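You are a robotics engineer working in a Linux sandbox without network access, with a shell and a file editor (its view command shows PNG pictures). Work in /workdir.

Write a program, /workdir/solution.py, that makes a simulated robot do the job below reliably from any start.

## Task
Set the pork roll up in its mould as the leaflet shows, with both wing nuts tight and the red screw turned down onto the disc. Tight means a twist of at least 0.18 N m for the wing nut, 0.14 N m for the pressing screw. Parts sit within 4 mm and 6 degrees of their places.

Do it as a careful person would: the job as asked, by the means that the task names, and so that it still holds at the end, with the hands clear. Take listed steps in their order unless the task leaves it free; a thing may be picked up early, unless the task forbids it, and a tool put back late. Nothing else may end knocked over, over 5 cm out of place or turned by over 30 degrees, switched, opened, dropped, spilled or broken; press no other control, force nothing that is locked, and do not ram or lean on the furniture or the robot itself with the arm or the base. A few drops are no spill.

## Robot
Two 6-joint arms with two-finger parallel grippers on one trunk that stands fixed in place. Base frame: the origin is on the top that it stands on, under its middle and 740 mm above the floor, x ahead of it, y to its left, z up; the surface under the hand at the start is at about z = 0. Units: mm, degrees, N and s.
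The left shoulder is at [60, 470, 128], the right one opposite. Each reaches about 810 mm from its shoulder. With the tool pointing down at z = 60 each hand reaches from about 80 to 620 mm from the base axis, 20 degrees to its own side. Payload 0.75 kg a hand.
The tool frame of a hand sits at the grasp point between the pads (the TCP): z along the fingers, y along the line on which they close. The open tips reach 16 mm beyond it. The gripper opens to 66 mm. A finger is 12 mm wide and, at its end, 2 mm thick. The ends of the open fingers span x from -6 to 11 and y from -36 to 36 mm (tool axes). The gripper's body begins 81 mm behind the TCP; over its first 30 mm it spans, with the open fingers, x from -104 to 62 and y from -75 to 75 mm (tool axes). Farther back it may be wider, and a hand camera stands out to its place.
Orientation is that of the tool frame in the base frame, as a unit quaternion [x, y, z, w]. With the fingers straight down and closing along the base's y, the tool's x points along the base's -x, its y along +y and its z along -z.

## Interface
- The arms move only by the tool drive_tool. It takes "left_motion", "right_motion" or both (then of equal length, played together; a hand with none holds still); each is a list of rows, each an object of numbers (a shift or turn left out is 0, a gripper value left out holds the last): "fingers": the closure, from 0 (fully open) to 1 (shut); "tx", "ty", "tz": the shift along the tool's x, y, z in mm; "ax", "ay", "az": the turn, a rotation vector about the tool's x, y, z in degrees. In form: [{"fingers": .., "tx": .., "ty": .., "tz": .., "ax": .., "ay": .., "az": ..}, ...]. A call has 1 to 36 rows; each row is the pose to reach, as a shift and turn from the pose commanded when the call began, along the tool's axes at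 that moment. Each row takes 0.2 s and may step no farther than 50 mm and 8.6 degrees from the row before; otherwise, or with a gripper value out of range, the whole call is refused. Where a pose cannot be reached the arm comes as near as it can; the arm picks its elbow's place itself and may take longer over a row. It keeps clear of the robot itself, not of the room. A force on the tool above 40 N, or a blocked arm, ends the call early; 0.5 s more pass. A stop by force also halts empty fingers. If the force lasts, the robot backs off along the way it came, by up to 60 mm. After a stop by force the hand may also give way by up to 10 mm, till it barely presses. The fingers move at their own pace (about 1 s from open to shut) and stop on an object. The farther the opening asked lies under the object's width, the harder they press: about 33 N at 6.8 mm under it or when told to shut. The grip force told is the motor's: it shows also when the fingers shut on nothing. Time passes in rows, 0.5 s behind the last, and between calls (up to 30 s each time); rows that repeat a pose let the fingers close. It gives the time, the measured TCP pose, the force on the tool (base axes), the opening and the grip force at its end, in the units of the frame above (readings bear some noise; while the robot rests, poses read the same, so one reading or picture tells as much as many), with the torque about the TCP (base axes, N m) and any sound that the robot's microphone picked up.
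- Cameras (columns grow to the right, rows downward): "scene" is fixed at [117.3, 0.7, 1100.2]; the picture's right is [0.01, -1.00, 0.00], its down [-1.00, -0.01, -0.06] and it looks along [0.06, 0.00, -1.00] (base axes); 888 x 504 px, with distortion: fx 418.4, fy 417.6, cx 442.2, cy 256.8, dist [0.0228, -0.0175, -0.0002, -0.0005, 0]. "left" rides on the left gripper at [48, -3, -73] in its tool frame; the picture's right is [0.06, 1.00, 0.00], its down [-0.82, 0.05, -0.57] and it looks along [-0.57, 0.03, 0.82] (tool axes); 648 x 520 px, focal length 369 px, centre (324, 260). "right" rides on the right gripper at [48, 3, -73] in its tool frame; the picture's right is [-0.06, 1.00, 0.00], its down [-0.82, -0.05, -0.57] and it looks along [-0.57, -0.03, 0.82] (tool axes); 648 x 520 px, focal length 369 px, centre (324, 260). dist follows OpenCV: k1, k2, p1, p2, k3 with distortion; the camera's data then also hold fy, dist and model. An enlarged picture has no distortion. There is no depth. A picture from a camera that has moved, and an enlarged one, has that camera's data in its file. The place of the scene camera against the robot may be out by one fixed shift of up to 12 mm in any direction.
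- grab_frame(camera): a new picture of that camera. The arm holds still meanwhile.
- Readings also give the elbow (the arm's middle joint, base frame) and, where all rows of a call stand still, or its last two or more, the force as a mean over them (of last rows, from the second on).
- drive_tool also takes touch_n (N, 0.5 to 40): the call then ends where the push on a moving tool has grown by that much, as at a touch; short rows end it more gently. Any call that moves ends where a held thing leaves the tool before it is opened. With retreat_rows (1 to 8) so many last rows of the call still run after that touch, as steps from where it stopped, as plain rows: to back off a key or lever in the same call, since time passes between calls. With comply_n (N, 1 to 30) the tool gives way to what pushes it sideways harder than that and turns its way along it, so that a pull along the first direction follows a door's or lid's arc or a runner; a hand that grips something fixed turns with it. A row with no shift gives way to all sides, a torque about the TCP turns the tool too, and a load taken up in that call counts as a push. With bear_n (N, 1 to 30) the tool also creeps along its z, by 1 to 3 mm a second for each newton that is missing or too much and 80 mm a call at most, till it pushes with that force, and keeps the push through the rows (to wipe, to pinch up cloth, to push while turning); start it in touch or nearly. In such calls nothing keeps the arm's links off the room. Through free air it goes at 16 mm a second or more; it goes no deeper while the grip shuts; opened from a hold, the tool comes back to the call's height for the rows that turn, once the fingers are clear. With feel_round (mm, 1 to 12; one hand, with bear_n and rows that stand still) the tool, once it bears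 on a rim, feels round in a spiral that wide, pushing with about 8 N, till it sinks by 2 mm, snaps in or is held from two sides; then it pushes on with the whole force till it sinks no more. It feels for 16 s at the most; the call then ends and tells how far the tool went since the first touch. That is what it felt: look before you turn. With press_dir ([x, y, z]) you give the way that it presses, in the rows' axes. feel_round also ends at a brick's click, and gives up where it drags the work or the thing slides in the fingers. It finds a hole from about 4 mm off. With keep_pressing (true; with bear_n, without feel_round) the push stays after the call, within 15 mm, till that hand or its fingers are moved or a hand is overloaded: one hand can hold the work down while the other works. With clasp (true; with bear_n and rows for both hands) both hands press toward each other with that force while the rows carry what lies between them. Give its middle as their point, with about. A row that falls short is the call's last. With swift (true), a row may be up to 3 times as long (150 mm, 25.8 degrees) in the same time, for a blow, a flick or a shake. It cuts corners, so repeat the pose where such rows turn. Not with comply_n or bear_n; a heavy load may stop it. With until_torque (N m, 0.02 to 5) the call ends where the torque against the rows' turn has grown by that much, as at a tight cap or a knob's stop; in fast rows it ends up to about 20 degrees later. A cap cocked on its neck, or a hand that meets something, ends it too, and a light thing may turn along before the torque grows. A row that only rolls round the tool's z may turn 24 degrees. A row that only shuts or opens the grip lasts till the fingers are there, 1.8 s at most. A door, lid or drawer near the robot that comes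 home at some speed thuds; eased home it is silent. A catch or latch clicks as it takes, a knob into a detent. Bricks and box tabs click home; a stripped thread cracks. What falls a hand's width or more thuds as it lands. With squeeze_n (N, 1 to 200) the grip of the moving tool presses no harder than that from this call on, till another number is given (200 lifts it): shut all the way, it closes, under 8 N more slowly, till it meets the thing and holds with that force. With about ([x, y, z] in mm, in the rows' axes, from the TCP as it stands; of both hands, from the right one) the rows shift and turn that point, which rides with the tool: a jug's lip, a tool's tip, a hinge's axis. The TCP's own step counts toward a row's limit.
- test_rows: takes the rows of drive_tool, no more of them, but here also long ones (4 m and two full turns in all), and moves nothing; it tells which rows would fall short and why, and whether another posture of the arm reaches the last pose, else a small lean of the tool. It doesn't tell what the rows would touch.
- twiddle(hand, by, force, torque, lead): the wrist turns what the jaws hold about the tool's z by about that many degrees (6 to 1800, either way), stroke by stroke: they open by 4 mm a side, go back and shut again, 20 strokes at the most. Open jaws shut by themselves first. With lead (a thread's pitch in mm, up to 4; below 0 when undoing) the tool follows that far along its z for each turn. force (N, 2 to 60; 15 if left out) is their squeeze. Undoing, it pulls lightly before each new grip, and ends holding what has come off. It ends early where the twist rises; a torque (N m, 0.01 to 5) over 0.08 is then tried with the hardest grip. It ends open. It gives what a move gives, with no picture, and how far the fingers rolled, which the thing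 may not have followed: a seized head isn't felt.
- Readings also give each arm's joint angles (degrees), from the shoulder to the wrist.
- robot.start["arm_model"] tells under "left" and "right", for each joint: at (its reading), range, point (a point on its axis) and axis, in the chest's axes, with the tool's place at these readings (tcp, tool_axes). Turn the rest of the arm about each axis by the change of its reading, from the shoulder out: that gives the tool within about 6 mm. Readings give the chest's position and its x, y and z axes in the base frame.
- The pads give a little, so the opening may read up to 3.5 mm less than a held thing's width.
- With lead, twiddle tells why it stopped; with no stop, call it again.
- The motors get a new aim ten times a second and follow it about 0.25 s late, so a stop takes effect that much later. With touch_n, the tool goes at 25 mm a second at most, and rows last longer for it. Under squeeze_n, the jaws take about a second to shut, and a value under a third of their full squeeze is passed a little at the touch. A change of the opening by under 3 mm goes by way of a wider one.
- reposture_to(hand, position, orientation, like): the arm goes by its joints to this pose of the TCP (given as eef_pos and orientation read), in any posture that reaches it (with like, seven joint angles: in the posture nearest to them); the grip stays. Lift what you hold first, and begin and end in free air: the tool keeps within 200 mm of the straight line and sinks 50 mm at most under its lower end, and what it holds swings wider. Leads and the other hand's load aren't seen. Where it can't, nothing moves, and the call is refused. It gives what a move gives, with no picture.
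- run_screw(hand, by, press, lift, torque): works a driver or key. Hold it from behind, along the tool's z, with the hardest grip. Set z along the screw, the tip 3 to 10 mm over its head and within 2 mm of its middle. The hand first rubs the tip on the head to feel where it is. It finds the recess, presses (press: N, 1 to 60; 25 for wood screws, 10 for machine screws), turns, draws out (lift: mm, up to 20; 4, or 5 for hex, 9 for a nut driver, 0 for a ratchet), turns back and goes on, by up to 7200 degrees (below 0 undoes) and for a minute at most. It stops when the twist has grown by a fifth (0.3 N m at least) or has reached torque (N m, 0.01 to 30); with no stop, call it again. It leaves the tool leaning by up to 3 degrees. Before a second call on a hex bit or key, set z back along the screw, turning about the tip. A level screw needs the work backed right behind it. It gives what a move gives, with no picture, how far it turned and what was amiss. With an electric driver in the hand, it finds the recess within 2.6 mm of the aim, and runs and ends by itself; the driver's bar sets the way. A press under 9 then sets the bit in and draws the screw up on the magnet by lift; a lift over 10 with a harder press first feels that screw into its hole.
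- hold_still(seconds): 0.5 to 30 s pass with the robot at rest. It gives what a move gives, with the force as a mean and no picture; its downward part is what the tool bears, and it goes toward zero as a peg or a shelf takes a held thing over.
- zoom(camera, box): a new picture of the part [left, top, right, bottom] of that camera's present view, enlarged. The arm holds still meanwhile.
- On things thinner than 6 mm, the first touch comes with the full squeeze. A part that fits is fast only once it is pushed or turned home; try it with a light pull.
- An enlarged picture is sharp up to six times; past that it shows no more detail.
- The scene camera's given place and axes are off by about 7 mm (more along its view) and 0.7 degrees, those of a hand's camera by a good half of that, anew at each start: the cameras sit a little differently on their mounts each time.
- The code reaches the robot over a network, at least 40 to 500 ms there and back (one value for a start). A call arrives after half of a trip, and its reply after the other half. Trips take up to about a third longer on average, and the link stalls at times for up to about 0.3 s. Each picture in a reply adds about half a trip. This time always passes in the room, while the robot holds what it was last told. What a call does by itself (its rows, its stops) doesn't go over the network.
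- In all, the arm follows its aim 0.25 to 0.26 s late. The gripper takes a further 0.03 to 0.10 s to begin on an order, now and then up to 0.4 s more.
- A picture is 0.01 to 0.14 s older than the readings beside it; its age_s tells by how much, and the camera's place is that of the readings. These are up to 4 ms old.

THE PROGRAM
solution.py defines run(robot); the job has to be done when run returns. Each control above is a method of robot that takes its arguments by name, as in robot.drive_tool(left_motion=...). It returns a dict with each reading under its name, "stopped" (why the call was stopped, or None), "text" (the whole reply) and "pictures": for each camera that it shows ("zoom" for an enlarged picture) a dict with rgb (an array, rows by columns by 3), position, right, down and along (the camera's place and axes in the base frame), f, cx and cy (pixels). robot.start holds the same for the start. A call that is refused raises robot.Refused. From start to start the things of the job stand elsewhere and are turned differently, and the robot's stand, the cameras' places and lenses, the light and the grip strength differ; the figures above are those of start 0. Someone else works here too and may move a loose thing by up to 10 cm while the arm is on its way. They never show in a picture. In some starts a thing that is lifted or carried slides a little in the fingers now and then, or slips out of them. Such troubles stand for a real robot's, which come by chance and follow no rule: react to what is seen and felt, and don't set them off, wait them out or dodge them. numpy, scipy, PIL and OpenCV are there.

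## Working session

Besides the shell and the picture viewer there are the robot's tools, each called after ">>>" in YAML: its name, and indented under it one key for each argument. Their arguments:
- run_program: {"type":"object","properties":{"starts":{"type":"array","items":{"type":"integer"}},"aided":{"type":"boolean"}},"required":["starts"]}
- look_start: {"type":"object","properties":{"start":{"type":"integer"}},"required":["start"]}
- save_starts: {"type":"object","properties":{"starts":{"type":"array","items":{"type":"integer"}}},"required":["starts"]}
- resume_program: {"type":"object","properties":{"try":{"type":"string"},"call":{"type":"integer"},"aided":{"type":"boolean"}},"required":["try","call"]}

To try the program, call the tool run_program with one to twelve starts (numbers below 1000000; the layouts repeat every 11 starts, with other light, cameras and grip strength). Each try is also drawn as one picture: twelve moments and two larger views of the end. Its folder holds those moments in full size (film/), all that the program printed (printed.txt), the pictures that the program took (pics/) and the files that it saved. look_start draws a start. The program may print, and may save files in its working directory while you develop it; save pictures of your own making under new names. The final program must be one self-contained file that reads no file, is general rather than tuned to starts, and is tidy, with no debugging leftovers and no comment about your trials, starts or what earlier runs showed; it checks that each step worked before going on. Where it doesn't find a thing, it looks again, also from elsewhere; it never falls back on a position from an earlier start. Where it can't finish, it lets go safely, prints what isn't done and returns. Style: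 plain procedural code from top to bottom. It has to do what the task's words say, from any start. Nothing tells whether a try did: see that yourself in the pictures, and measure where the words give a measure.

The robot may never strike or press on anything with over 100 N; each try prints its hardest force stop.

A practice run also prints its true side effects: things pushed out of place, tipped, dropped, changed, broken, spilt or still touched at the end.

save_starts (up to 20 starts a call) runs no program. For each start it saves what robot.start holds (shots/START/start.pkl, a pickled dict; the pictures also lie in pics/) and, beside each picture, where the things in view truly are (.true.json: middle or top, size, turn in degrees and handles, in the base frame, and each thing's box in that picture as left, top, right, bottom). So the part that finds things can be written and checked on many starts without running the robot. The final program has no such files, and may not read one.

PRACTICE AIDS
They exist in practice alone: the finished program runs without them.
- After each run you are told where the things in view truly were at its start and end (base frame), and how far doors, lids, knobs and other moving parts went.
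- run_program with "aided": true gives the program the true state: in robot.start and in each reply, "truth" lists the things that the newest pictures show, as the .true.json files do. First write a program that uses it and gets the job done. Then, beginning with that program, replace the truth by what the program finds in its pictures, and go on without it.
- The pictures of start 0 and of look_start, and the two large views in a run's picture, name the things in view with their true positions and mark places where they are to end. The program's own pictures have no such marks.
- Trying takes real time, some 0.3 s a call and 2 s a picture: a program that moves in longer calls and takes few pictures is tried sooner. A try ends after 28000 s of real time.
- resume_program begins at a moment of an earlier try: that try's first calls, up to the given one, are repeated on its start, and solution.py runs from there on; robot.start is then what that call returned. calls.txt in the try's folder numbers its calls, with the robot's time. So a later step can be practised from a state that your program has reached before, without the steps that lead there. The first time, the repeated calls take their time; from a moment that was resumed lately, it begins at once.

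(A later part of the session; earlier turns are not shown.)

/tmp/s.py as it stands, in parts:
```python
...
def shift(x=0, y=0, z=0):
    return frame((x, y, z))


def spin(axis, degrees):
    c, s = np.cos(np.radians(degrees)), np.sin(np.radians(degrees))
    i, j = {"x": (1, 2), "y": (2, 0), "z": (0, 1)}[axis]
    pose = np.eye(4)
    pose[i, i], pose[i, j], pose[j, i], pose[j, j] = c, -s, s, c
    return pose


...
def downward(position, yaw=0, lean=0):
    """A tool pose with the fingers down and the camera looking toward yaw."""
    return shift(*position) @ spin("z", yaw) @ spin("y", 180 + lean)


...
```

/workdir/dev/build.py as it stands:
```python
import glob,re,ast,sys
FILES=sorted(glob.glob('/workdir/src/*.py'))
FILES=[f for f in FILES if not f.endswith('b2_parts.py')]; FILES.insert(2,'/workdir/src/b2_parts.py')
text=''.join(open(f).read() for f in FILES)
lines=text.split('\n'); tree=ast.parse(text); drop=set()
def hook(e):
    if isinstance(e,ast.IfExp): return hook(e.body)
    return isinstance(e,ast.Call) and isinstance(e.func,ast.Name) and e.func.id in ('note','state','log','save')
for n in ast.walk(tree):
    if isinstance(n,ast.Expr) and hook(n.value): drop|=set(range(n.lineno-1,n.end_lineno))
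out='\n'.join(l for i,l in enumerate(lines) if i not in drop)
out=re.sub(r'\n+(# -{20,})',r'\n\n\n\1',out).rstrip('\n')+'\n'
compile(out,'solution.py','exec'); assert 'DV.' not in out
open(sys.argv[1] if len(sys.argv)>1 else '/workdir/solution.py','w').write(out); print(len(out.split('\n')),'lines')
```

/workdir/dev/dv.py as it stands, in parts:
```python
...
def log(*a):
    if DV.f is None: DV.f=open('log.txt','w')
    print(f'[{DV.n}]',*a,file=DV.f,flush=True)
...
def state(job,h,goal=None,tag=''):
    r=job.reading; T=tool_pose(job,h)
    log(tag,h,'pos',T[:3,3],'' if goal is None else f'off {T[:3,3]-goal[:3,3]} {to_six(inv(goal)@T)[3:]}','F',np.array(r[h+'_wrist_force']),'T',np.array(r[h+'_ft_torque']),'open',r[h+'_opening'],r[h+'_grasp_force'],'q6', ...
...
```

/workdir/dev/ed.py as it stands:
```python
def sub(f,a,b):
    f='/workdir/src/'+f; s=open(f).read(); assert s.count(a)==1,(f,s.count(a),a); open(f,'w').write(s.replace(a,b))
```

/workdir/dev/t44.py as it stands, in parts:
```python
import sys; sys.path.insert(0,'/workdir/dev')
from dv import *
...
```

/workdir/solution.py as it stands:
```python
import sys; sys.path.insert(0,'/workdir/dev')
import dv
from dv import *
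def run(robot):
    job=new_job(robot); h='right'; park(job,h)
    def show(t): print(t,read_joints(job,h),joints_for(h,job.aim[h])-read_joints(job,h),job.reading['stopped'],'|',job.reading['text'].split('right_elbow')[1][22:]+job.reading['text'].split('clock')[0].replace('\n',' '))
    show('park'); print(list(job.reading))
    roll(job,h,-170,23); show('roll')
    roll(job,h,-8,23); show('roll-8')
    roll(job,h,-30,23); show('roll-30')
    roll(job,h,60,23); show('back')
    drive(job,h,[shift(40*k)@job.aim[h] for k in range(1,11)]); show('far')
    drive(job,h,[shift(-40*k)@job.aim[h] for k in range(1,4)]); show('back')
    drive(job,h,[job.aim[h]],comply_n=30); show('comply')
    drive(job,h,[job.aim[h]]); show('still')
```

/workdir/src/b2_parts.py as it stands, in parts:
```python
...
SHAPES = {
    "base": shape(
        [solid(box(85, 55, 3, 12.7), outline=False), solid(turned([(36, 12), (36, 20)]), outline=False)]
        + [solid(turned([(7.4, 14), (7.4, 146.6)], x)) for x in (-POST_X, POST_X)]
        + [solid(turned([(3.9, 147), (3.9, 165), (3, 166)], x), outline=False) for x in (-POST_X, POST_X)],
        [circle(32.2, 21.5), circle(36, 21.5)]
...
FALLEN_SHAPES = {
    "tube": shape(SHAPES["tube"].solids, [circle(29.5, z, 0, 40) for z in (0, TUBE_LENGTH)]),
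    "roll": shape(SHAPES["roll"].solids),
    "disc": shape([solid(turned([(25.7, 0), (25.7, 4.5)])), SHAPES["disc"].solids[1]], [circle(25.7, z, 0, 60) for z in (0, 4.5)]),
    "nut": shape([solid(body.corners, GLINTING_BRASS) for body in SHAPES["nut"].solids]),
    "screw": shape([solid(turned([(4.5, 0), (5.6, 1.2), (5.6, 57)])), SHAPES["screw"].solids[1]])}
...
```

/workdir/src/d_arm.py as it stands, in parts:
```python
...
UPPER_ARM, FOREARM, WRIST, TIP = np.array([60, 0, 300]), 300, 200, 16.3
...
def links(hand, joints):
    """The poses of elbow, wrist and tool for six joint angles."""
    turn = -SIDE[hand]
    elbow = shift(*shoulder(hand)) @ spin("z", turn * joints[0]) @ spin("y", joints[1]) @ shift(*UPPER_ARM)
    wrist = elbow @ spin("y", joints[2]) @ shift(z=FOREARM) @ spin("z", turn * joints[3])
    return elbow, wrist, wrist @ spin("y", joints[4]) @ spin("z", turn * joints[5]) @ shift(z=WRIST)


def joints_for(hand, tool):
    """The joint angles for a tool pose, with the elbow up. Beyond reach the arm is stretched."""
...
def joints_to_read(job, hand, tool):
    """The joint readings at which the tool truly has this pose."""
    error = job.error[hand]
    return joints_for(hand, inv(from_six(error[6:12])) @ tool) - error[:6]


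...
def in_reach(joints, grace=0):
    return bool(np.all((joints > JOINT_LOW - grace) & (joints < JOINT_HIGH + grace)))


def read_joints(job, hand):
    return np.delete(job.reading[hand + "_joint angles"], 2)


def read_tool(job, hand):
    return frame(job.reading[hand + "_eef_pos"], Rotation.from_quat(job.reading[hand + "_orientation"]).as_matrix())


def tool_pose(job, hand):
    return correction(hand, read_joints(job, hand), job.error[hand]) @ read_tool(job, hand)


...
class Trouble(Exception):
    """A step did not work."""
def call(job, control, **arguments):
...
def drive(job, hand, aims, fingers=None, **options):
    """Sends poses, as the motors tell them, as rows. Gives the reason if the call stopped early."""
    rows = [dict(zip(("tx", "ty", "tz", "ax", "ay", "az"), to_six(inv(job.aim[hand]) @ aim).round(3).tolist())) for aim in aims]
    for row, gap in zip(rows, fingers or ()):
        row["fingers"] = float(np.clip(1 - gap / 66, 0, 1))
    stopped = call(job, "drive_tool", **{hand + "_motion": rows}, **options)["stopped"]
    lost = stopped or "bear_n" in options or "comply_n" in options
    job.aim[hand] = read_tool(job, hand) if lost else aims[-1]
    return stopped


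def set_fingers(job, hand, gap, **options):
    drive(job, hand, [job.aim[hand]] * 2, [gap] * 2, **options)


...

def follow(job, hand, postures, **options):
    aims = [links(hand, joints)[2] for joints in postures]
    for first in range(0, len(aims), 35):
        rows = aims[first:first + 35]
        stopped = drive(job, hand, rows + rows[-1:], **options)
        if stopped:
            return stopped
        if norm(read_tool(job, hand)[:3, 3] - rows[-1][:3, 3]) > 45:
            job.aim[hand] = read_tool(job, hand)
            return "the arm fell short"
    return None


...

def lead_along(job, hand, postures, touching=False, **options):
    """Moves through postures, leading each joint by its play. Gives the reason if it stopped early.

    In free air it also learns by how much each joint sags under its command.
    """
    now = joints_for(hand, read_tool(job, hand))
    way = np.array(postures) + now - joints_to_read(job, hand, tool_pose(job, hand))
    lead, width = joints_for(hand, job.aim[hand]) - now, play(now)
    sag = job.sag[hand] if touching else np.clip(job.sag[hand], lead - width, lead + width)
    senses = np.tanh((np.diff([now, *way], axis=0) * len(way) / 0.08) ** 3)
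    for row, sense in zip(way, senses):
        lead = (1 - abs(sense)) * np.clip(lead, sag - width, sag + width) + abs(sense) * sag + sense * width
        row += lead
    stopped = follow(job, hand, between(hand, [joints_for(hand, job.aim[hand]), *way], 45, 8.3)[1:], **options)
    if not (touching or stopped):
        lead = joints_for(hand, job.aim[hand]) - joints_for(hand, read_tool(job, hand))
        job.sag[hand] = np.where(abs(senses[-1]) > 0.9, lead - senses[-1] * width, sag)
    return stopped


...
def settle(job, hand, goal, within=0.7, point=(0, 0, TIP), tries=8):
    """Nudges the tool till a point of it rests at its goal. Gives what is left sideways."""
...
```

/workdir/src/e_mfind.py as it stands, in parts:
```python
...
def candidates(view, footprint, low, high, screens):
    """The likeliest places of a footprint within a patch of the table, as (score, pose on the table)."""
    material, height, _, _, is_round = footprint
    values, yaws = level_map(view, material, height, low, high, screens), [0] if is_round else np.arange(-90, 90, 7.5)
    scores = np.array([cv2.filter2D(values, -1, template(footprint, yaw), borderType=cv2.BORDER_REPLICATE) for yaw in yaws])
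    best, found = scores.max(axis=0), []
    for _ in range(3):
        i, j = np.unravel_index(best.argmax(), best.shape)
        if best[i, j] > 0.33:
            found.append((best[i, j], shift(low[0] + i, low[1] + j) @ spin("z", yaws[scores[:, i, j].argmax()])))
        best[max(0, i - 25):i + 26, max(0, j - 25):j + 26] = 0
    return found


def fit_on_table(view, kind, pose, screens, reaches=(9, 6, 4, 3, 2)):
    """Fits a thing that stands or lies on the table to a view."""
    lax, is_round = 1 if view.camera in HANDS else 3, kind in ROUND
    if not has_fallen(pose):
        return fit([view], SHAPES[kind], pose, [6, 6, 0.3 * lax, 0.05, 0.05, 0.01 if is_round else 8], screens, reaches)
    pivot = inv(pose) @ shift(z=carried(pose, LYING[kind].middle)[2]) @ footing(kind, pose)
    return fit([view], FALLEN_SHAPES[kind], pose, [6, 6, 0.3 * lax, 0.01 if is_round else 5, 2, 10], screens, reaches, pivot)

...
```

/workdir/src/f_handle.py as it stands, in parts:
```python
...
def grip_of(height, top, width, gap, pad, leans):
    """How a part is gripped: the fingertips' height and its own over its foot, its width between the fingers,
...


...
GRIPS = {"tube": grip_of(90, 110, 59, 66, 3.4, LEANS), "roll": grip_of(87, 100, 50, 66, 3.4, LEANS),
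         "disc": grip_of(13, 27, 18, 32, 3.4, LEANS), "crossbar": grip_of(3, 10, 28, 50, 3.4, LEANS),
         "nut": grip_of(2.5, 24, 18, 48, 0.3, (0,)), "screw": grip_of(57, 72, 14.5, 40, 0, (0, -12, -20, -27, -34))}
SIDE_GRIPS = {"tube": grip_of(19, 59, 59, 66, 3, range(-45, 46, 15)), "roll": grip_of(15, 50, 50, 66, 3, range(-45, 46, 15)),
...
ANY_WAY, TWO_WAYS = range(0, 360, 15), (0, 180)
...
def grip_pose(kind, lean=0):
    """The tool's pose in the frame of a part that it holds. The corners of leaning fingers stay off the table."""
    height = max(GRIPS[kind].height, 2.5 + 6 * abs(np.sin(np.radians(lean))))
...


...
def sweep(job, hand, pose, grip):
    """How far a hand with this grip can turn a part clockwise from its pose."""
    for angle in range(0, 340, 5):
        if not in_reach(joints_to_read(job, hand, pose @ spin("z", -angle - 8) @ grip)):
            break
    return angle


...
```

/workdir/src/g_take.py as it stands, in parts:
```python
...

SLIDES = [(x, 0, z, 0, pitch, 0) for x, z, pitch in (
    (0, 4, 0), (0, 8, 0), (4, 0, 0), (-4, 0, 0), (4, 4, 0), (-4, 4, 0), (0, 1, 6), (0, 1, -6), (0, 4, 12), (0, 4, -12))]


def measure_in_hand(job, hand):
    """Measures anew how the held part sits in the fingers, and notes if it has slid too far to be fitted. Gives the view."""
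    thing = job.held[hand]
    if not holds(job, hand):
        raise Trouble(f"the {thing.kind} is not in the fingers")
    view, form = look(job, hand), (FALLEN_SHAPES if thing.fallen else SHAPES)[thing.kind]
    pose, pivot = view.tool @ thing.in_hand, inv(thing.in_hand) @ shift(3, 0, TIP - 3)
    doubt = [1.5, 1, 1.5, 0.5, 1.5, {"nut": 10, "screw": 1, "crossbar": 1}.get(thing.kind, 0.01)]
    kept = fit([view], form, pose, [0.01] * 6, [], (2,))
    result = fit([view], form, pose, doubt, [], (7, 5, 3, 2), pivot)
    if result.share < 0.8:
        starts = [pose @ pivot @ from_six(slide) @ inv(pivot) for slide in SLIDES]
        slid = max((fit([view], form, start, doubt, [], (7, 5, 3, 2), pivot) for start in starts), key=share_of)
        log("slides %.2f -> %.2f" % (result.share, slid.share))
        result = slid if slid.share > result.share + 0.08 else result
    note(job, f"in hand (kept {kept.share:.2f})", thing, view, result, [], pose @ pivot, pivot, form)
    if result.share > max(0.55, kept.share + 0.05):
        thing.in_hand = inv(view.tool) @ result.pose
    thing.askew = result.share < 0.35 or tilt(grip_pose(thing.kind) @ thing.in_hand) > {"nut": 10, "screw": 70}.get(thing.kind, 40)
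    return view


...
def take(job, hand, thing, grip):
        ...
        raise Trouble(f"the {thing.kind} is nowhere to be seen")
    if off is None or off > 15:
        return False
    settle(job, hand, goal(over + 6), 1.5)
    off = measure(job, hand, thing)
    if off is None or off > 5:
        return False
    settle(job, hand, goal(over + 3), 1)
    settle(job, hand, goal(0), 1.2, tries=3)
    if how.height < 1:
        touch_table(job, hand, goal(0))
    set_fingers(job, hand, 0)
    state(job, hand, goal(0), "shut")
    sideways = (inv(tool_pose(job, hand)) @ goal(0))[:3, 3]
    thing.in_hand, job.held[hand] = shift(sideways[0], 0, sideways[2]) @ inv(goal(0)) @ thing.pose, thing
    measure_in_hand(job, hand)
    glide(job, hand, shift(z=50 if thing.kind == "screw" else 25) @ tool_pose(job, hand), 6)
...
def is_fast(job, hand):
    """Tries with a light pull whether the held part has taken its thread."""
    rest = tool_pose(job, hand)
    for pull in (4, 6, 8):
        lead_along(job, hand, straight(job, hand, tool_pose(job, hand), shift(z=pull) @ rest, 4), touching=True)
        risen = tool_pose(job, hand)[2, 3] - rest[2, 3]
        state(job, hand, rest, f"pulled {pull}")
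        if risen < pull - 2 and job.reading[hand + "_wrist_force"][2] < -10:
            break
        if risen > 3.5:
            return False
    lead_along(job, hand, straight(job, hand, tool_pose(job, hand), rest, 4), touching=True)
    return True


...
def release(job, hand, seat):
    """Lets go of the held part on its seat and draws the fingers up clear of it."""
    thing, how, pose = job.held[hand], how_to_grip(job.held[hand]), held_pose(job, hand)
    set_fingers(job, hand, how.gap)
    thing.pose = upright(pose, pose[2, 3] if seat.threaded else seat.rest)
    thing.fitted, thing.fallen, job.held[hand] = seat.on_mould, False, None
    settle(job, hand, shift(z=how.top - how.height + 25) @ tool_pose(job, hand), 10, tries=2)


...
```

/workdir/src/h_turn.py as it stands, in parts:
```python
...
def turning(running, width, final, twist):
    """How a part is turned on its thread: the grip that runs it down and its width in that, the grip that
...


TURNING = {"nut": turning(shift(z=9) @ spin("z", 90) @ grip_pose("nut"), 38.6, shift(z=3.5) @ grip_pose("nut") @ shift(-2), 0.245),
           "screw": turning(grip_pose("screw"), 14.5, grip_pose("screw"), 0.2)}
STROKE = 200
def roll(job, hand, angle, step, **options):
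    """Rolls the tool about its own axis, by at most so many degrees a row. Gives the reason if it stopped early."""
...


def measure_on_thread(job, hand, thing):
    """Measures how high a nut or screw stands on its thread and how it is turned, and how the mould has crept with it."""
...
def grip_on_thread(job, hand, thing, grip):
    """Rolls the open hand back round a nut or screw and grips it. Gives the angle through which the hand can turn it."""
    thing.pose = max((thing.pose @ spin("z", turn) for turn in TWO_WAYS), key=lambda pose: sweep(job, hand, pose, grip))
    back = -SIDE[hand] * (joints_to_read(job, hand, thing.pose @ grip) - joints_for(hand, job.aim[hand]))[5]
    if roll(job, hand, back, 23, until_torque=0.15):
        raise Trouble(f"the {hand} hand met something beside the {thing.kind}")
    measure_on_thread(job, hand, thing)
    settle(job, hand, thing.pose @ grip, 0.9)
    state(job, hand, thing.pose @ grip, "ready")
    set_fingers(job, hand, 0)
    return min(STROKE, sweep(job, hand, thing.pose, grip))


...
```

```bash
cd /workdir; cp -r src old/src_041; cat > /tmp/e1.py <<'EOF'
import sys; sys.path.insert(0,'/workdir/dev')
from ed import sub
sub('d_arm.py','''    stopped = call(job, "drive_tool", **{hand + "_motion": rows}, **options)["stopped"]
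    lost = stopped or "bear_n" in options or "comply_n" in options
    job.aim[hand] = read_tool(job, hand) if lost else aims[-1]
    return stopped
''','''    reply = call(job, "drive_tool", **{hand + "_motion": rows}, **options)
    fell_short = "out of reach" in reply["text"] or norm((read_tool(job, hand) - aims[-1])[:3, 3]) > 45
    stopped = reply["stopped"] or ("the arm fell short" if fell_short else None)
    log("SHORT", hand, read_joints(job, hand), joints_for(hand, aims[-1]), reply["text"].split("out of reach")[-1][:150]) if fell_short and not reply["stopped"] else None
    job.aim[hand] = read_tool(job, hand) if stopped else aims[-1]
    return stopped
''')
sub('d_arm.py','''def set_fingers(job, hand, gap, **options):
    drive(job, hand, [job.aim[hand]] * 2, [gap] * 2, **options)
''','''def set_fingers(job, hand, gap):
    drive(job, hand, [job.aim[hand]] * 2, [gap] * 2)
''')
sub('d_arm.py','''def follow(job, hand, postures, **options):
    aims = [links(hand, joints)[2] for joints in postures]
    for first in range(0, len(aims), 35):
        rows = aims[first:first + 35]
        stopped = drive(job, hand, rows + rows[-1:], **options)
        if stopped:
            return stopped
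        if norm(read_tool(job, hand)[:3, 3] - rows[-1][:3, 3]) > 45:
            job.aim[hand] = read_tool(job, hand)
            return "the arm fell short"
    return None
''','''def follow(job, hand, postures):
    aims = [links(hand, joints)[2] for joints in postures]
    for first in range(0, len(aims), 35):
        rows = aims[first:first + 35]
        stopped = drive(job, hand, rows + rows[-1:])
        if stopped:
            return stopped
    return None
''')
sub('d_arm.py','def lead_along(job, hand, postures, touching=False, **options):','def lead_along(job, hand, postures, touching=False):')
sub('d_arm.py','45, 8.3)[1:], **options)','45, 8.3)[1:])')
sub('f_handle.py','''    for angle in range(0, 340, 5):
        if not in_reach(joints_to_read(job, hand, pose @ spin("z", -angle - 8) @ grip)):
            break
    return angle
''','''    for angle in range(0, 345, 5):
        if not in_reach(joints_to_read(job, hand, pose @ spin("z", -angle) @ grip)):
            break
    return max(0, angle - 8)
''')
sub('h_turn.py','''    thing.pose = max((thing.pose @ spin("z", turn) for turn in TWO_WAYS), key=lambda pose: sweep(job, hand, pose, grip))
    back = -SIDE[hand] * (joints_to_read(job, hand, thing.pose @ grip) - joints_for(hand, job.aim[hand]))[5]
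    if roll(job, hand, back, 23, until_torque=0.15):
        raise Trouble(f"the {hand} hand met something beside the {thing.kind}")
    measure_on_thread(job, hand, thing)
    settle(job, hand, thing.pose @ grip, 0.9)
    state(job, hand, thing.pose @ grip, "ready")
    set_fingers(job, hand, 0)
    return min(STROKE, sweep(job, hand, thing.pose, grip))
''','''    for _ in range(3):
        thing.pose = max((thing.pose @ spin("z", turn) for turn in TWO_WAYS), key=lambda pose: sweep(job, hand, pose, grip))
        back = -SIDE[hand] * (joints_to_read(job, hand, thing.pose @ grip) - joints_for(hand, job.aim[hand]))[5]
        stopped = roll(job, hand, back, 23, until_torque=0.15)
        if stopped:
            raise Trouble(f"the {hand} hand was stopped beside the {thing.kind}: {stopped}")
        measure_on_thread(job, hand, thing)
        angle = sweep(job, hand, thing.pose, grip)
        if angle:
            settle(job, hand, thing.pose @ grip, 0.9)
            state(job, hand, thing.pose @ grip, "ready")
            set_fingers(job, hand, 0)
            return min(STROKE, angle)
    raise Trouble(f"the {hand} hand cannot turn the {thing.kind}")
''')
sub('g_take.py','''    """Lets go of the held part on its seat and draws the fingers up clear of it."""''','''    """Lets go of the held part on its seat and draws the fingers up clear of it, on a slant if the arm is too short."""''')
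sub('g_take.py','''    settle(job, hand, shift(z=how.top - how.height + 25) @ tool_pose(job, hand), 10, tries=2)
''','''    tool, rise = tool_pose(job, hand), how.top - how.height + 25
    goals = [shift(*(np.cross(tool[:3, 1], (0, 0, slant)) + (0, 0, 1)) * rise) @ tool for slant in (0, 0.4, -0.4, 0.8, -0.8, 1.2, -1.2)]
    settle(job, hand, next((goal for goal in goals if in_reach(joints_to_read(job, hand, goal), 6)), goals[0]), 10, tries=2)
''')
sub('g_take.py','''        if risen < pull - 2 and job.reading[hand + "_wrist_force"][2] < -10:''','''        if risen < pull - 1 and job.reading[hand + "_wrist_force"][2] < -9:''')
sub('g_take.py','''SLIDES = [(x, 0, z, 0, pitch, 0) for x, z, pitch in (
    (0, 4, 0), (0, 8, 0), (4, 0, 0), (-4, 0, 0), (4, 4, 0), (-4, 4, 0), (0, 1, 6), (0, 1, -6), (0, 4, 12), (0, 4, -12))]
''','''SLIDES = [(x, 0, z, 0, pitch, 0) for x, z, pitch in (
    (0, 4, 0), (0, 8, 0), (4, 0, 0), (-4, 0, 0), (4, 4, 0), (-4, 4, 0), (0, 1, 6), (0, 1, -6), (0, 4, 12), (0, 4, -12))]
SWIVELS = [(0, 0, 0, 0, 0, yaw) for yaw in (15, -15, 28, -28)]
''')
sub('g_take.py','''for slide in SLIDES]''','''for slide in SLIDES + SWIVELS * (thing.kind == "nut")]''')
sub('g_take.py','''(FALLEN_SHAPES if thing.fallen else SHAPES)[thing.kind]
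    pose, pivot''','''(FALLEN_SHAPES if thing.fallen or thing.kind == "disc" else SHAPES)[thing.kind]
    pose, pivot''')
sub('g_take.py','settle(job, hand, goal(0), 1.2, tries=3)','settle(job, hand, goal(0), 1.1, tries=6)')
sub('f_handle.py','grip_of(2.5, 24, 18, 48, 0.3, (0,))','grip_of(2.5, 24, 18, 48, 1, (0,))')
sub('h_turn.py','''TURNING = {"nut": turning(shift(z=9) @ spin("z", 90) @ grip_pose("nut"), 38.6, shift(z=3.5) @ grip_pose("nut") @ shift(-2), 0.245),
''','''TURNING = {"nut": turning(downward((0, 0, 11.5), 90) @ shift(-0.3, 0, -TIP), 38.6, downward((0, 0, 6)) @ shift(-2.3, 0, -TIP), 0.245),
''')
EOF
python3 /tmp/e1.py; grep -h "pulled" runs/039_*/log.txt | sed 's/.*\(pulled [0-9]\) \(left\|right\).*off \(\[[^]]*\]\).*F \(\[[^]]*\]\).*/\1 \2 \3 \4/' ; python3 - <<'EOF'
import sys; sys.path.insert(0,'/workdir/dev')
from dv import *
print(TURNING['nut'].running, TURNING['nut'].final)
GRIPS['nut'].pad=.3
print(shift(z=9) @ spin("z", 90) @ grip_pose("nut"), shift(z=3.5) @ grip_pose("nut") @ shift(-2))
EOF
```

```text
pulled 4 left [-0.36  0.31  1.1 ] [ -0.3   1.4 -12.5]
pulled 4 right [-0.19 -0.72  2.3 ] [ -1.1  -5.1 -14.5]
pulled 6 right [-0.18 -0.92  3.61] [-3.5 -9.6 -9.2]
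pulled 4 right [-0.36 -5.56  1.72] [5.9 5.3 6.4]
pulled 6 right [-0.68 -6.08  1.82] [ 6.5 12.6  1.2]
pulled 8 right [-0.8  -7.5   2.02] [ 6.8 19.1  3.3]
pulled 4 left [-0.31  0.18  0.23] [ -3.1   3.9 -20.3]
pulled 4 right [-0.25 -0.43  6.69] [-3.8 -9.1 -4. ]
pulled 4 right [-0.1 -0.   0.1] [ -1.2  -1.4 -17.1]
pulled 4 right [-0.08  0.1   0.04] [-0.3  6.3  3.4]
pulled 6 right [-0.11  0.02  0.04] [ -1.  -14.9 -11.1]
pulled 4 right [0.  0.  0.1] [ -2.   -6.  -12.7]
pulled 4 left [ 0.   -0.    0.18] [ -2.5   5.2 -15.2]
pulled 4 right [ 0.09  0.1  -0.  ] [-0.3 -0.7 -1.8]
pulled 6 right [ 0.11  0.1  -0.  ] [-0.6  4.4  0.5]
pulled 8 right [ 0.04  0.08 -0.03] [ -0.9 -13.5 -12.7]
pulled 4 right [-0.01  0.01  0.1 ] [ -0.9  -5.  -17.5]
pulled 4 left [-0.5  -0.22  2.72] [-0.9 -0.8 -3.9]
pulled 6 left [-0.63  0.16  6.22] [ 0.7 -0.3 -4. ]
pulled 4 left [ 0.02 -0.01  0.04] [ 3.  -5.6 -6.6]
pulled 6 left [-0.51  0.49  0.1 ] [ -1.    2.3 -19.2]
pulled 4 right [ 0.09  0.1  -0.  ] [ 2.6 10.2  2.8]
pulled 6 right [ 0.08  0.1  -0.  ] [-0.7 -0.2 -5.2]
pulled 8 right [0.19 0.1  0.  ] [ -2.9 -10.9 -14.4]
pulled 4 left [-0.69  0.6   1.65] [  0.6  -1.8 -16.9]
pulled 4 right [-0.09  0.11  0.02] [-1.7 -6.3 -7. ]
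pulled 6 right [-0.22 -0.01  0.12] [  3.5   9.1 -10.5]
pulled 4 right [-0.07  0.1   0.02] [-2.5 -8.8 -1.8]
pulled 6 right [0.01 0.11 0.01] [ -2.1 -19.6 -10.6]
pulled 4 left [-0.39  0.2   0.79] [  0.4  -3.2 -12.7]
pulled 4 right [-0.01 -0.18  0.42] [ -2.3  -7.9 -18.5]
pulled 4 right [-0.  0.  0.] [-1.2 -1.8 -2.2]
pulled 6 right [-0.01  0.01  0.  ] [ -2.3 -16.1 -12.8]
pulled 4 right [0.34 0.57 5.29] [-0.8 -2.7 -3.7]
pulled 4 right [-0.09 -0.1   0.31] [ -2.6  -5.3 -16.7]
pulled 4 left [-0.11  0.12  0.06] [  2.7  -4.2 -12.8]
pulled 4 right [0.02 0.23 0.01] [  0.  -12.8 -12.7]
pulled 4 right [0.01 0.01 0.1 ] [  0.4   3.8 -14. ]
pulled 4 right [-0.   -0.    0.08] [-3.3 -9.5 -8.7]
pulled 6 right [-0.19 -0.51  1.77] [  1.8   4.2 -10.9]
pulled 4 right [0.01 0.01 0.1 ] [-1.4 -5.3 -7.6]
pulled 6 right [0.   0.21 0.16] [ -1.8  -8.4 -10.7]
[[-0.  -1.   0.   0. ]
 [-1.   0.   0.   0.3]
 [-0.   0.  -1.  27.8]
 [ 0.   0.   0.   1. ]] [[-1.   0.   0.   2.3]
 [ 0.   1.   0.   0. ]
 [-0.   0.  -1.  22.3]
 [ 0.   0.   0.   1. ]]
[[-0.  -1.   0.   0. ]
 [-1.   0.   0.   0.3]
 [-0.   0.  -1.  27.8]
 [ 0.   0.   0.   1. ]] [[-1.   0.   0.   2.3]
 [ 0.   1.   0.   0. ]
 [-0.   0.  -1.  22.3]
 [ 0.   0.   0.   1. ]]
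```

```bash
cd /workdir; cp dev/whole.py solution.py; python3 dev/build.py /tmp/sol.py; python3 -m pyflakes /tmp/sol.py 2>/dev/null; cat dev/sumlog.py; nproc; df -h /workdir | tail -1; du -sh runs
```

```text
1689 lines
import sys,re,glob
for d in sys.argv[1:]:
    L=open(d+'/log.txt').read().split('\n'); print('==',d)
    last=None
    for i,l in enumerate(L):
        w=l.split(' ',1)[-1]; show=False
        m=re.search(r'share ([\d.]+) (\d+) moved \[([^\]]*)\]',l)
        if m: sh=float(m[1]); mv=[float(x) for x in m[3].split()]
        if w.startswith(('TROUBLE','SOUND')) or w.startswith('STOP') and 'torque grew' not in w: show=True
        if w.startswith('in hand'):
            first=any(' shut ' in x for x in L[i-2:i]); show=sh<.7 or not first and (max(map(abs,mv[:3]))>1.5 or max(map(abs,mv[3:]))>2.5)
        if w.startswith('measure'): show=sh<.7 or max(map(abs,mv[:2]))>8
        if w.startswith(('hover','mould base','fine','sits','thread')): show=sh<.65 or w.startswith('hover') and max(map(abs,mv[:2]))>2
        if w.startswith('lowered'): show=float(re.search(r'off \[([^\]]*)\]',l)[1].split()[2])>3.5
        if w.startswith('shut'): show=max(abs(float(x)) for x in re.search(r'off \[([^\]]*)\]',l)[1].split())>2.5
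        if w.startswith('pulled'): show=float(re.search(r'off \[([^\]]*)\]',l)[1].split()[2])>1.5
        if w.startswith('twist') and not L[i+1].split(' ',1)[-1].startswith('twist'): print(l.split(' lag')[0],'steps',sum('twist' in x for x in L[max(0,i-25):i+1]))
        if w.startswith('DONE done7'): show=True
        if show: print(re.sub(r' +',' ',l)[:170])
2
/dev/vda        252G  8.8G   73G  11% /
7.1G	runs
```

>>> run_program:
  starts: [40,41,42,43,44,45,46,47,48,49,50,51]
  aided: true

```text
start 40: the program ran to its end; ended at 1197 s after 685 calls; force stops 0; side effects: none; picture: runs/042_start40/film.png
truly, at the start (base frame, mm): mould tube middle [183.0, 245.0, 55.0], turned -86.0 degrees; wrapped pork roll middle [135.0, 340.0, 50.0], turned -125.0 degrees; pressing disc middle [330.0, 458.0, 13.0], turned -72.0 degrees; mould crossbar middle [117.0, -96.0, 5.0], turned -82.0 degrees; wing nut middle [348.0, -41.0, 12.0], turned -98.0 degrees; wing nut middle [294.0, -255.0, 12.0], turned -79.0 degrees; pressing screw middle [167.0, -222.0, 44.0], turned -90.0 degrees; mould base middle [240.0, 40.0, 83.0], turned -90.0 degrees; screw block middle [167.0, -222.0, 18.0], turned -90.0 degrees; leaflet middle [688.0, -15.0, 133.0], turned -89.0 degrees
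truly, at the end (base frame, mm): mould tube middle [242.0, 40.0, 70.0], turned -86.0 degrees; wrapped pork roll middle [242.0, 39.0, 65.0], turned 163.0 degrees; pressing disc middle [242.0, 39.0, 128.0], turned -132.0 degrees; mould crossbar middle [242.0, 41.0, 152.0], turned -89.0 degrees; wing nut middle [241.0, 96.0, 169.0], turned 74.0 degrees; wing nut middle [242.0, -16.0, 169.0], turned 26.0 degrees; pressing screw middle [242.0, 41.0, 178.0], turned 145.0 degrees; screw block middle [167.0, -223.0, 18.0], turned -90.0 degrees
The pork roll is set up in its mould; both wing nuts and the pressing screw are tight.

start 41: the program ran to its end; ended at 504 s after 244 calls; force stops 0; side effects: none; picture: runs/042_start41/film.png
truly, at the start (base frame, mm): mould tube middle [347.0, 191.0, 55.0], turned -100.0 degrees; wrapped pork roll middle [155.0, 209.0, 50.0], turned -103.0 degrees; pressing disc middle [183.0, 352.0, 13.0], turned -52.0 degrees; mould crossbar middle [129.0, -119.0, 5.0], turned -113.0 degrees; wing nut middle [317.0, -93.0, 12.0], turned -81.0 degrees; wing nut middle [299.0, -223.0, 12.0], turned -68.0 degrees; pressing screw middle [134.0, -259.0, 44.0], turned -62.0 degrees; mould base middle [240.0, 40.0, 83.0], turned -90.0 degrees; screw block middle [134.0, -259.0, 18.0], turned -62.0 degrees; leaflet middle [679.0, 108.0, 133.0], turned -81.0 degrees
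truly, at the end (base frame, mm): mould tube middle [241.0, 40.0, 70.0], turned -130.0 degrees; wrapped pork roll middle [242.0, 39.0, 65.0], turned -102.0 degrees; pressing disc middle [242.0, 40.0, 128.0], turned -50.0 degrees; mould crossbar middle [241.0, 40.0, 152.0], turned 90.0 degrees; wing nut middle [321.0, -34.0, 12.0], turned -72.0 degrees; wing nut middle [299.0, -223.0, 12.0], turned -68.0 degrees; pressing screw middle [134.0, -259.0, 44.0], turned -62.0 degrees; screw block middle [134.0, -259.0, 18.0], turned -62.0 degrees
Trouble: the crossbar is not in the fingers.
Trouble: no hand can bring the nut to its place.
Trouble: no hand can bring the nut to its place.
Trouble: no hand can bring the nut to its place.
Trouble: no hand can bring the nut to its place.
Trouble: no hand can bring the nut to its place.
Not done: the nut is not tight in its place, the nut is not tight in its place, the screw is not tight in its place.

start 42: the program ran to its end; ended at 1256 s after 662 calls; force stops 0; side effects: none; picture: runs/042_start42/film.png
truly, at the start (base frame, mm): mould tube middle [215.0, 201.0, 55.0], turned -116.0 degrees; wrapped pork roll middle [95.0, 298.0, 50.0], turned -125.0 degrees; pressing disc middle [219.0, 327.0, 13.0], turned -90.0 degrees; mould crossbar middle [164.0, -129.0, 5.0], turned -57.0 degrees; wing nut middle [312.0, -129.0, 12.0], turned -94.0 degrees; wing nut middle [344.0, -225.0, 12.0], turned -64.0 degrees; pressing screw middle [246.0, -320.0, 44.0], turned -103.0 degrees; mould base middle [240.0, 40.0, 83.0], turned -90.0 degrees; screw block middle [246.0, -320.0, 18.0], turned -103.0 degrees; leaflet middle [668.0, 85.0, 133.0], turned -84.0 degrees
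truly, at the end (base frame, mm): mould tube middle [242.0, 39.0, 70.0], turned -131.0 degrees; wrapped pork roll middle [243.0, 37.0, 65.0], turned -123.0 degrees; pressing disc middle [242.0, 38.0, 128.0], turned -120.0 degrees; mould crossbar middle [242.0, 39.0, 152.0], turned -90.0 degrees; wing nut middle [242.0, 96.0, 169.0], turned 62.0 degrees; wing nut middle [241.0, -16.0, 169.0], turned 25.0 degrees; pressing screw middle [242.0, 39.0, 178.0], turned 144.0 degrees; screw block middle [245.0, -321.0, 18.0], turned -103.0 degrees
The pork roll is set up in its mould; both wing nuts and the pressing screw are tight.

start 43: the program ran to its end; ended at 1421 s after 706 calls; force stops 0; side effects: none; picture: runs/042_start43/film.png
truly, at the start (base frame, mm): mould tube middle [235.0, 260.0, 55.0], turned -88.0 degrees; wrapped pork roll middle [120.0, 316.0, 50.0], turned -75.0 degrees; pressing disc middle [311.0, 422.0, 13.0], turned -99.0 degrees; mould crossbar middle [157.0, -157.0, 5.0], turned -61.0 degrees; wing nut middle [358.0, -136.0, 12.0], turned -76.0 degrees; wing nut middle [269.0, -161.0, 12.0], turned -77.0 degrees; pressing screw middle [178.0, -370.0, 44.0], turned -63.0 degrees; mould base middle [240.0, 40.0, 83.0], turned -90.0 degrees; screw block middle [178.0, -370.0, 18.0], turned -63.0 degrees
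truly, at the end (base frame, mm): mould tube middle [242.0, 41.0, 70.0], turned -103.0 degrees; wrapped pork roll middle [241.0, 40.0, 65.0], turned -155.0 degrees; pressing disc middle [242.0, 41.0, 128.0], turned -145.0 degrees; mould crossbar middle [242.0, 43.0, 152.0], turned -90.0 degrees; wing nut middle [241.0, 98.0, 169.0], turned 62.0 degrees; wing nut middle [241.0, -14.0, 169.0], turned 23.0 degrees; pressing screw middle [242.0, 43.0, 178.0], turned 132.0 degrees; screw block middle [178.0, -370.0, 18.0], turned -63.0 degrees
Trouble: the left hand was stopped on its way: stopped in row 28 (left hand): the held thing left the tool; the commanded pose is now the measured one.
The pork roll is set up in its mould; both wing nuts and the pressing screw are tight.

start 44: the program ran to its end; ended at 1324 s after 653 calls; force stops 0; side effects: none; picture: runs/042_start44/film.png
truly, at the start (base frame, mm): mould tube middle [361.0, 149.0, 55.0], turned -126.0 degrees; wrapped pork roll middle [143.0, 337.0, 50.0], turned -74.0 degrees; pressing disc middle [248.0, 297.0, 13.0], turned -60.0 degrees; mould crossbar middle [333.0, -76.0, 5.0], turned -85.0 degrees; wing nut middle [251.0, -142.0, 12.0], turned -112.0 degrees; wing nut middle [162.0, -237.0, 12.0], turned -79.0 degrees; pressing screw middle [193.0, -375.0, 44.0], turned -128.0 degrees; mould base middle [240.0, 40.0, 83.0], turned -90.0 degrees; screw block middle [193.0, -375.0, 18.0], turned -128.0 degrees; leaflet middle [706.0, -51.0, 133.0], turned -91.0 degrees
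truly, at the end (base frame, mm): mould tube middle [240.0, 39.0, 70.0], turned -142.0 degrees; wrapped pork roll middle [240.0, 39.0, 65.0], turned 32.0 degrees; pressing disc middle [241.0, 38.0, 128.0], turned -74.0 degrees; mould crossbar middle [242.0, 40.0, 152.0], turned -91.0 degrees; wing nut middle [241.0, 96.0, 169.0], turned 79.0 degrees; wing nut middle [240.0, -16.0, 169.0], turned 32.0 degrees; pressing screw middle [242.0, 40.0, 178.0], turned 98.0 degrees; screw block middle [193.0, -375.0, 18.0], turned -128.0 degrees
The pork roll is set up in its mould; both wing nuts and the pressing screw are tight.

start 45: the program ran to its end; ended at 1231 s after 607 calls; force stops 0; side effects: none; picture: runs/042_start45/film.png
truly, at the start (base frame, mm): mould tube middle [127.0, 236.0, 55.0], turned -84.0 degrees; wrapped pork roll middle [349.0, 296.0, 50.0], turned -63.0 degrees; pressing disc middle [217.0, 463.0, 13.0], turned -72.0 degrees; mould crossbar middle [91.0, -161.0, 5.0], turned -64.0 degrees; wing nut middle [243.0, -140.0, 12.0], turned -104.0 degrees; wing nut middle [215.0, -222.0, 12.0], turned -91.0 degrees; pressing screw middle [366.0, -249.0, 44.0], turned -112.0 degrees; mould base middle [240.0, 40.0, 83.0], turned -90.0 degrees; screw block middle [366.0, -249.0, 18.0], turned -112.0 degrees; leaflet middle [711.0, 171.0, 133.0], turned -91.0 degrees
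truly, at the end (base frame, mm): mould tube middle [243.0, 38.0, 70.0], turned -71.0 degrees; wrapped pork roll middle [244.0, 38.0, 65.0], turned -95.0 degrees; pressing disc middle [244.0, 37.0, 128.0], turned -119.0 degrees; mould crossbar middle [244.0, 40.0, 152.0], turned -93.0 degrees; wing nut middle [246.0, 95.0, 169.0], turned -104.0 degrees; wing nut middle [241.0, -17.0, 169.0], turned 17.0 degrees; pressing screw middle [244.0, 40.0, 178.0], turned -38.0 degrees; screw block middle [364.0, -250.0, 18.0], turned -112.0 degrees; peppercorn tin middle [755.0, 590.0, 43.0], turned -112.0 degrees
The pork roll is set up in its mould; both wing nuts and the pressing screw are tight.

start 46: the program ran to its end; ended at 1362 s after 745 calls; force stops 0; side effects: none; picture: runs/042_start46/film.png
truly, at the start (base frame, mm): mould tube middle [319.0, 184.0, 55.0], turned -108.0 degrees; wrapped pork roll middle [192.0, 337.0, 50.0], turned -81.0 degrees; pressing disc middle [273.0, 343.0, 13.0], turned -105.0 degrees; mould crossbar middle [179.0, -195.0, 5.0], turned -100.0 degrees; wing nut middle [252.0, -103.0, 12.0], turned -54.0 degrees; wing nut middle [249.0, -283.0, 12.0], turned -89.0 degrees; pressing screw middle [336.0, -234.0, 44.0], turned -94.0 degrees; screw block middle [336.0, -234.0, 18.0], turned -94.0 degrees; mould base middle [240.0, 40.0, 83.0], turned -90.0 degrees; leaflet middle [691.0, 83.0, 133.0], turned -90.0 degrees
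truly, at the end (base frame, mm): mould tube middle [241.0, 40.0, 70.0], turned -132.0 degrees; wrapped pork roll middle [242.0, 40.0, 65.0], turned -105.0 degrees; pressing disc middle [242.0, 40.0, 128.0], turned -137.0 degrees; mould crossbar middle [240.0, 39.0, 152.0], turned -91.0 degrees; wing nut middle [242.0, 95.0, 169.0], turned -104.0 degrees; wing nut middle [240.0, -17.0, 169.0], turned 0.0 degrees; pressing screw middle [240.0, 39.0, 178.0], turned 129.0 degrees; screw block middle [335.0, -234.0, 18.0], turned -94.0 degrees
Trouble: the left hand was stopped on its way: stopped in row 23 (left hand): the held thing left the tool; the commanded pose is now the measured one.
Trouble: the left hand was stopped on its way: stopped in row 8 (left hand): the held thing left the tool; the commanded pose is now the measured one.
The pork roll is set up in its mould; both wing nuts and the pressing screw are tight.

start 47: the program ran to its end; ended at 1386 s after 793 calls; force stops 0; side effects: none; picture: runs/042_start47/film.png
truly, at the start (base frame, mm): mould tube middle [131.0, 139.0, 55.0], turned -92.0 degrees; wrapped pork roll middle [191.0, 346.0, 50.0], turned -76.0 degrees; pressing disc middle [329.0, 401.0, 13.0], turned -76.0 degrees; mould crossbar middle [85.0, -59.0, 5.0], turned -96.0 degrees; wing nut middle [153.0, -152.0, 12.0], turned -98.0 degrees; wing nut middle [340.0, -180.0, 12.0], turned -127.0 degrees; pressing screw middle [368.0, -357.0, 44.0], turned -57.0 degrees; mould base middle [240.0, 40.0, 83.0], turned -90.0 degrees; screw block middle [368.0, -357.0, 18.0], turned -57.0 degrees; leaflet middle [712.0, -52.0, 133.0], turned -89.0 degrees
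truly, at the end (base frame, mm): mould tube middle [241.0, 39.0, 70.0], turned -92.0 degrees; wrapped pork roll middle [241.0, 38.0, 65.0], turned -104.0 degrees; pressing disc middle [240.0, 38.0, 128.0], turned -142.0 degrees; mould crossbar middle [242.0, 39.0, 152.0], turned -92.0 degrees; wing nut middle [243.0, 94.0, 169.0], turned 78.0 degrees; wing nut middle [240.0, -18.0, 169.0], turned 52.0 degrees; pressing screw middle [242.0, 39.0, 178.0], turned -108.0 degrees; screw block middle [368.0, -357.0, 18.0], turned -57.0 degrees
Trouble: the left hand was stopped on its way: stopped in row 17 (left hand): the held thing left the tool; the commanded pose is now the measured one.
Trouble: the crossbar does not go into its place.
The pork roll is set up in its mould; both wing nuts and the pressing screw are tight.

start 48: the program ran to its end; ended at 1107 s after 618 calls; force stops 0; side effects: none; picture: runs/042_start48/film.png
truly, at the start (base frame, mm): mould tube middle [348.0, 158.0, 55.0], turned -122.0 degrees; wrapped pork roll middle [145.0, 249.0, 50.0], turned -92.0 degrees; pressing disc middle [139.0, 352.0, 13.0], turned -75.0 degrees; mould crossbar middle [131.0, -204.0, 5.0], turned -70.0 degrees; wing nut middle [339.0, -206.0, 12.0], turned -81.0 degrees; wing nut middle [200.0, -354.0, 12.0], turned -83.0 degrees; pressing screw middle [314.0, -455.0, 44.0], turned -117.0 degrees; mould base middle [240.0, -60.0, 83.0], turned -90.0 degrees; screw block middle [314.0, -455.0, 18.0], turned -117.0 degrees; leaflet middle [698.0, -21.0, 133.0], turned -85.0 degrees
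truly, at the end (base frame, mm): mould tube middle [240.0, -61.0, 70.0], turned -137.0 degrees; wrapped pork roll middle [239.0, -63.0, 65.0], turned -66.0 degrees; pressing disc middle [239.0, -62.0, 128.0], turned 60.0 degrees; mould crossbar middle [241.0, -60.0, 152.0], turned -90.0 degrees; wing nut middle [240.0, -4.0, 169.0], turned 21.0 degrees; wing nut middle [241.0, -116.0, 169.0], turned 20.0 degrees; pressing screw middle [241.0, -60.0, 178.0], turned 52.0 degrees; screw block middle [313.0, -455.0, 18.0], turned -117.0 degrees; peppercorn tin middle [755.0, 490.0, 43.0], turned -112.0 degrees
The pork roll is set up in its mould; both wing nuts and the pressing screw are tight.

start 49: the program ran to its end; ended at 1341 s after 682 calls; force stops 0; side effects: none; picture: runs/042_start49/film.png
truly, at the start (base frame, mm): mould tube middle [312.0, 210.0, 55.0], turned -71.0 degrees; wrapped pork roll middle [100.0, 301.0, 50.0], turned -77.0 degrees; pressing disc middle [322.0, 395.0, 13.0], turned -72.0 degrees; mould crossbar middle [162.0, -197.0, 5.0], turned -116.0 degrees; wing nut middle [330.0, -152.0, 12.0], turned -109.0 degrees; wing nut middle [365.0, -239.0, 12.0], turned -106.0 degrees; pressing screw middle [262.0, -351.0, 44.0], turned -93.0 degrees; mould base middle [240.0, 40.0, 83.0], turned -90.0 degrees; leaflet middle [676.0, -62.0, 133.0], turned -99.0 degrees; screw block middle [262.0, -351.0, 18.0], turned -93.0 degrees
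truly, at the end (base frame, mm): mould tube middle [244.0, 37.0, 70.0], turned -104.0 degrees; wrapped pork roll middle [242.0, 37.0, 65.0], turned 24.0 degrees; pressing disc middle [244.0, 36.0, 128.0], turned -135.0 degrees; mould crossbar middle [245.0, 38.0, 152.0], turned -93.0 degrees; wing nut middle [246.0, 93.0, 169.0], turned 78.0 degrees; wing nut middle [241.0, -19.0, 169.0], turned 27.0 degrees; pressing screw middle [245.0, 38.0, 178.0], turned 142.0 degrees; screw block middle [261.0, -352.0, 18.0], turned -94.0 degrees; peppercorn tin middle [755.0, 590.0, 43.0], turned -112.0 degrees
The pork roll is set up in its mould; both wing nuts and the pressing screw are tight.

start 50: the program ran to its end; ended at 1183 s after 624 calls; force stops 0; side effects: none; picture: runs/042_start50/film.png
truly, at the start (base frame, mm): mould tube middle [144.0, 241.0, 55.0], turned -126.0 degrees; wrapped pork roll middle [323.0, 215.0, 50.0], turned -94.0 degrees; pressing disc middle [223.0, 373.0, 13.0], turned -86.0 degrees; mould crossbar middle [197.0, -195.0, 5.0], turned -93.0 degrees; wing nut middle [145.0, -97.0, 12.0], turned -68.0 degrees; wing nut middle [288.0, -164.0, 12.0], turned -104.0 degrees; pressing screw middle [263.0, -372.0, 44.0], turned -130.0 degrees; mould base middle [240.0, 40.0, 83.0], turned -90.0 degrees; leaflet middle [671.0, 141.0, 133.0], turned -87.0 degrees; screw block middle [263.0, -372.0, 18.0], turned -130.0 degrees
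truly, at the end (base frame, mm): mould tube middle [242.0, 40.0, 70.0], turned -125.0 degrees; wrapped pork roll middle [241.0, 38.0, 65.0], turned -120.0 degrees; pressing disc middle [242.0, 39.0, 128.0], turned -130.0 degrees; mould crossbar middle [241.0, 40.0, 152.0], turned -90.0 degrees; wing nut middle [241.0, 97.0, 169.0], turned -100.0 degrees; wing nut middle [242.0, -15.0, 169.0], turned 18.0 degrees; pressing screw middle [241.0, 40.0, 178.0], turned 144.0 degrees; screw block middle [263.0, -372.0, 18.0], turned -130.0 degrees
The pork roll is set up in its mould; both wing nuts and the pressing screw are tight.

start 51: the program ran to its end; ended at 1136 s after 610 calls; force stops 0; side effects: none; picture: runs/042_start51/film.png
truly, at the start (base frame, mm): mould tube middle [183.0, 245.0, 55.0], turned -86.0 degrees; wrapped pork roll middle [135.0, 340.0, 50.0], turned -125.0 degrees; pressing disc middle [330.0, 458.0, 13.0], turned -72.0 degrees; mould crossbar middle [117.0, -96.0, 5.0], turned -82.0 degrees; wing nut middle [348.0, -41.0, 12.0], turned -98.0 degrees; wing nut middle [294.0, -255.0, 12.0], turned -79.0 degrees; pressing screw middle [167.0, -222.0, 44.0], turned -90.0 degrees; mould base middle [240.0, 40.0, 83.0], turned -90.0 degrees; screw block middle [167.0, -222.0, 18.0], turned -90.0 degrees; leaflet middle [688.0, -15.0, 133.0], turned -89.0 degrees
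truly, at the end (base frame, mm): mould tube middle [246.0, 39.0, 70.0], turned -86.0 degrees; wrapped pork roll middle [247.0, 39.0, 65.0], turned 157.0 degrees; pressing disc middle [246.0, 38.0, 128.0], turned -136.0 degrees; mould crossbar middle [247.0, 40.0, 152.0], turned -95.0 degrees; wing nut middle [251.0, 96.0, 169.0], turned 73.0 degrees; wing nut middle [241.0, -16.0, 169.0], turned 39.0 degrees; pressing screw middle [247.0, 40.0, 178.0], turned -56.0 degrees; screw block middle [167.0, -224.0, 18.0], turned -89.0 degrees; peppercorn tin middle [755.0, 590.0, 43.0], turned -112.0 degrees
The pork roll is set up in its mould; both wing nuts and the pressing screw are tight.
```

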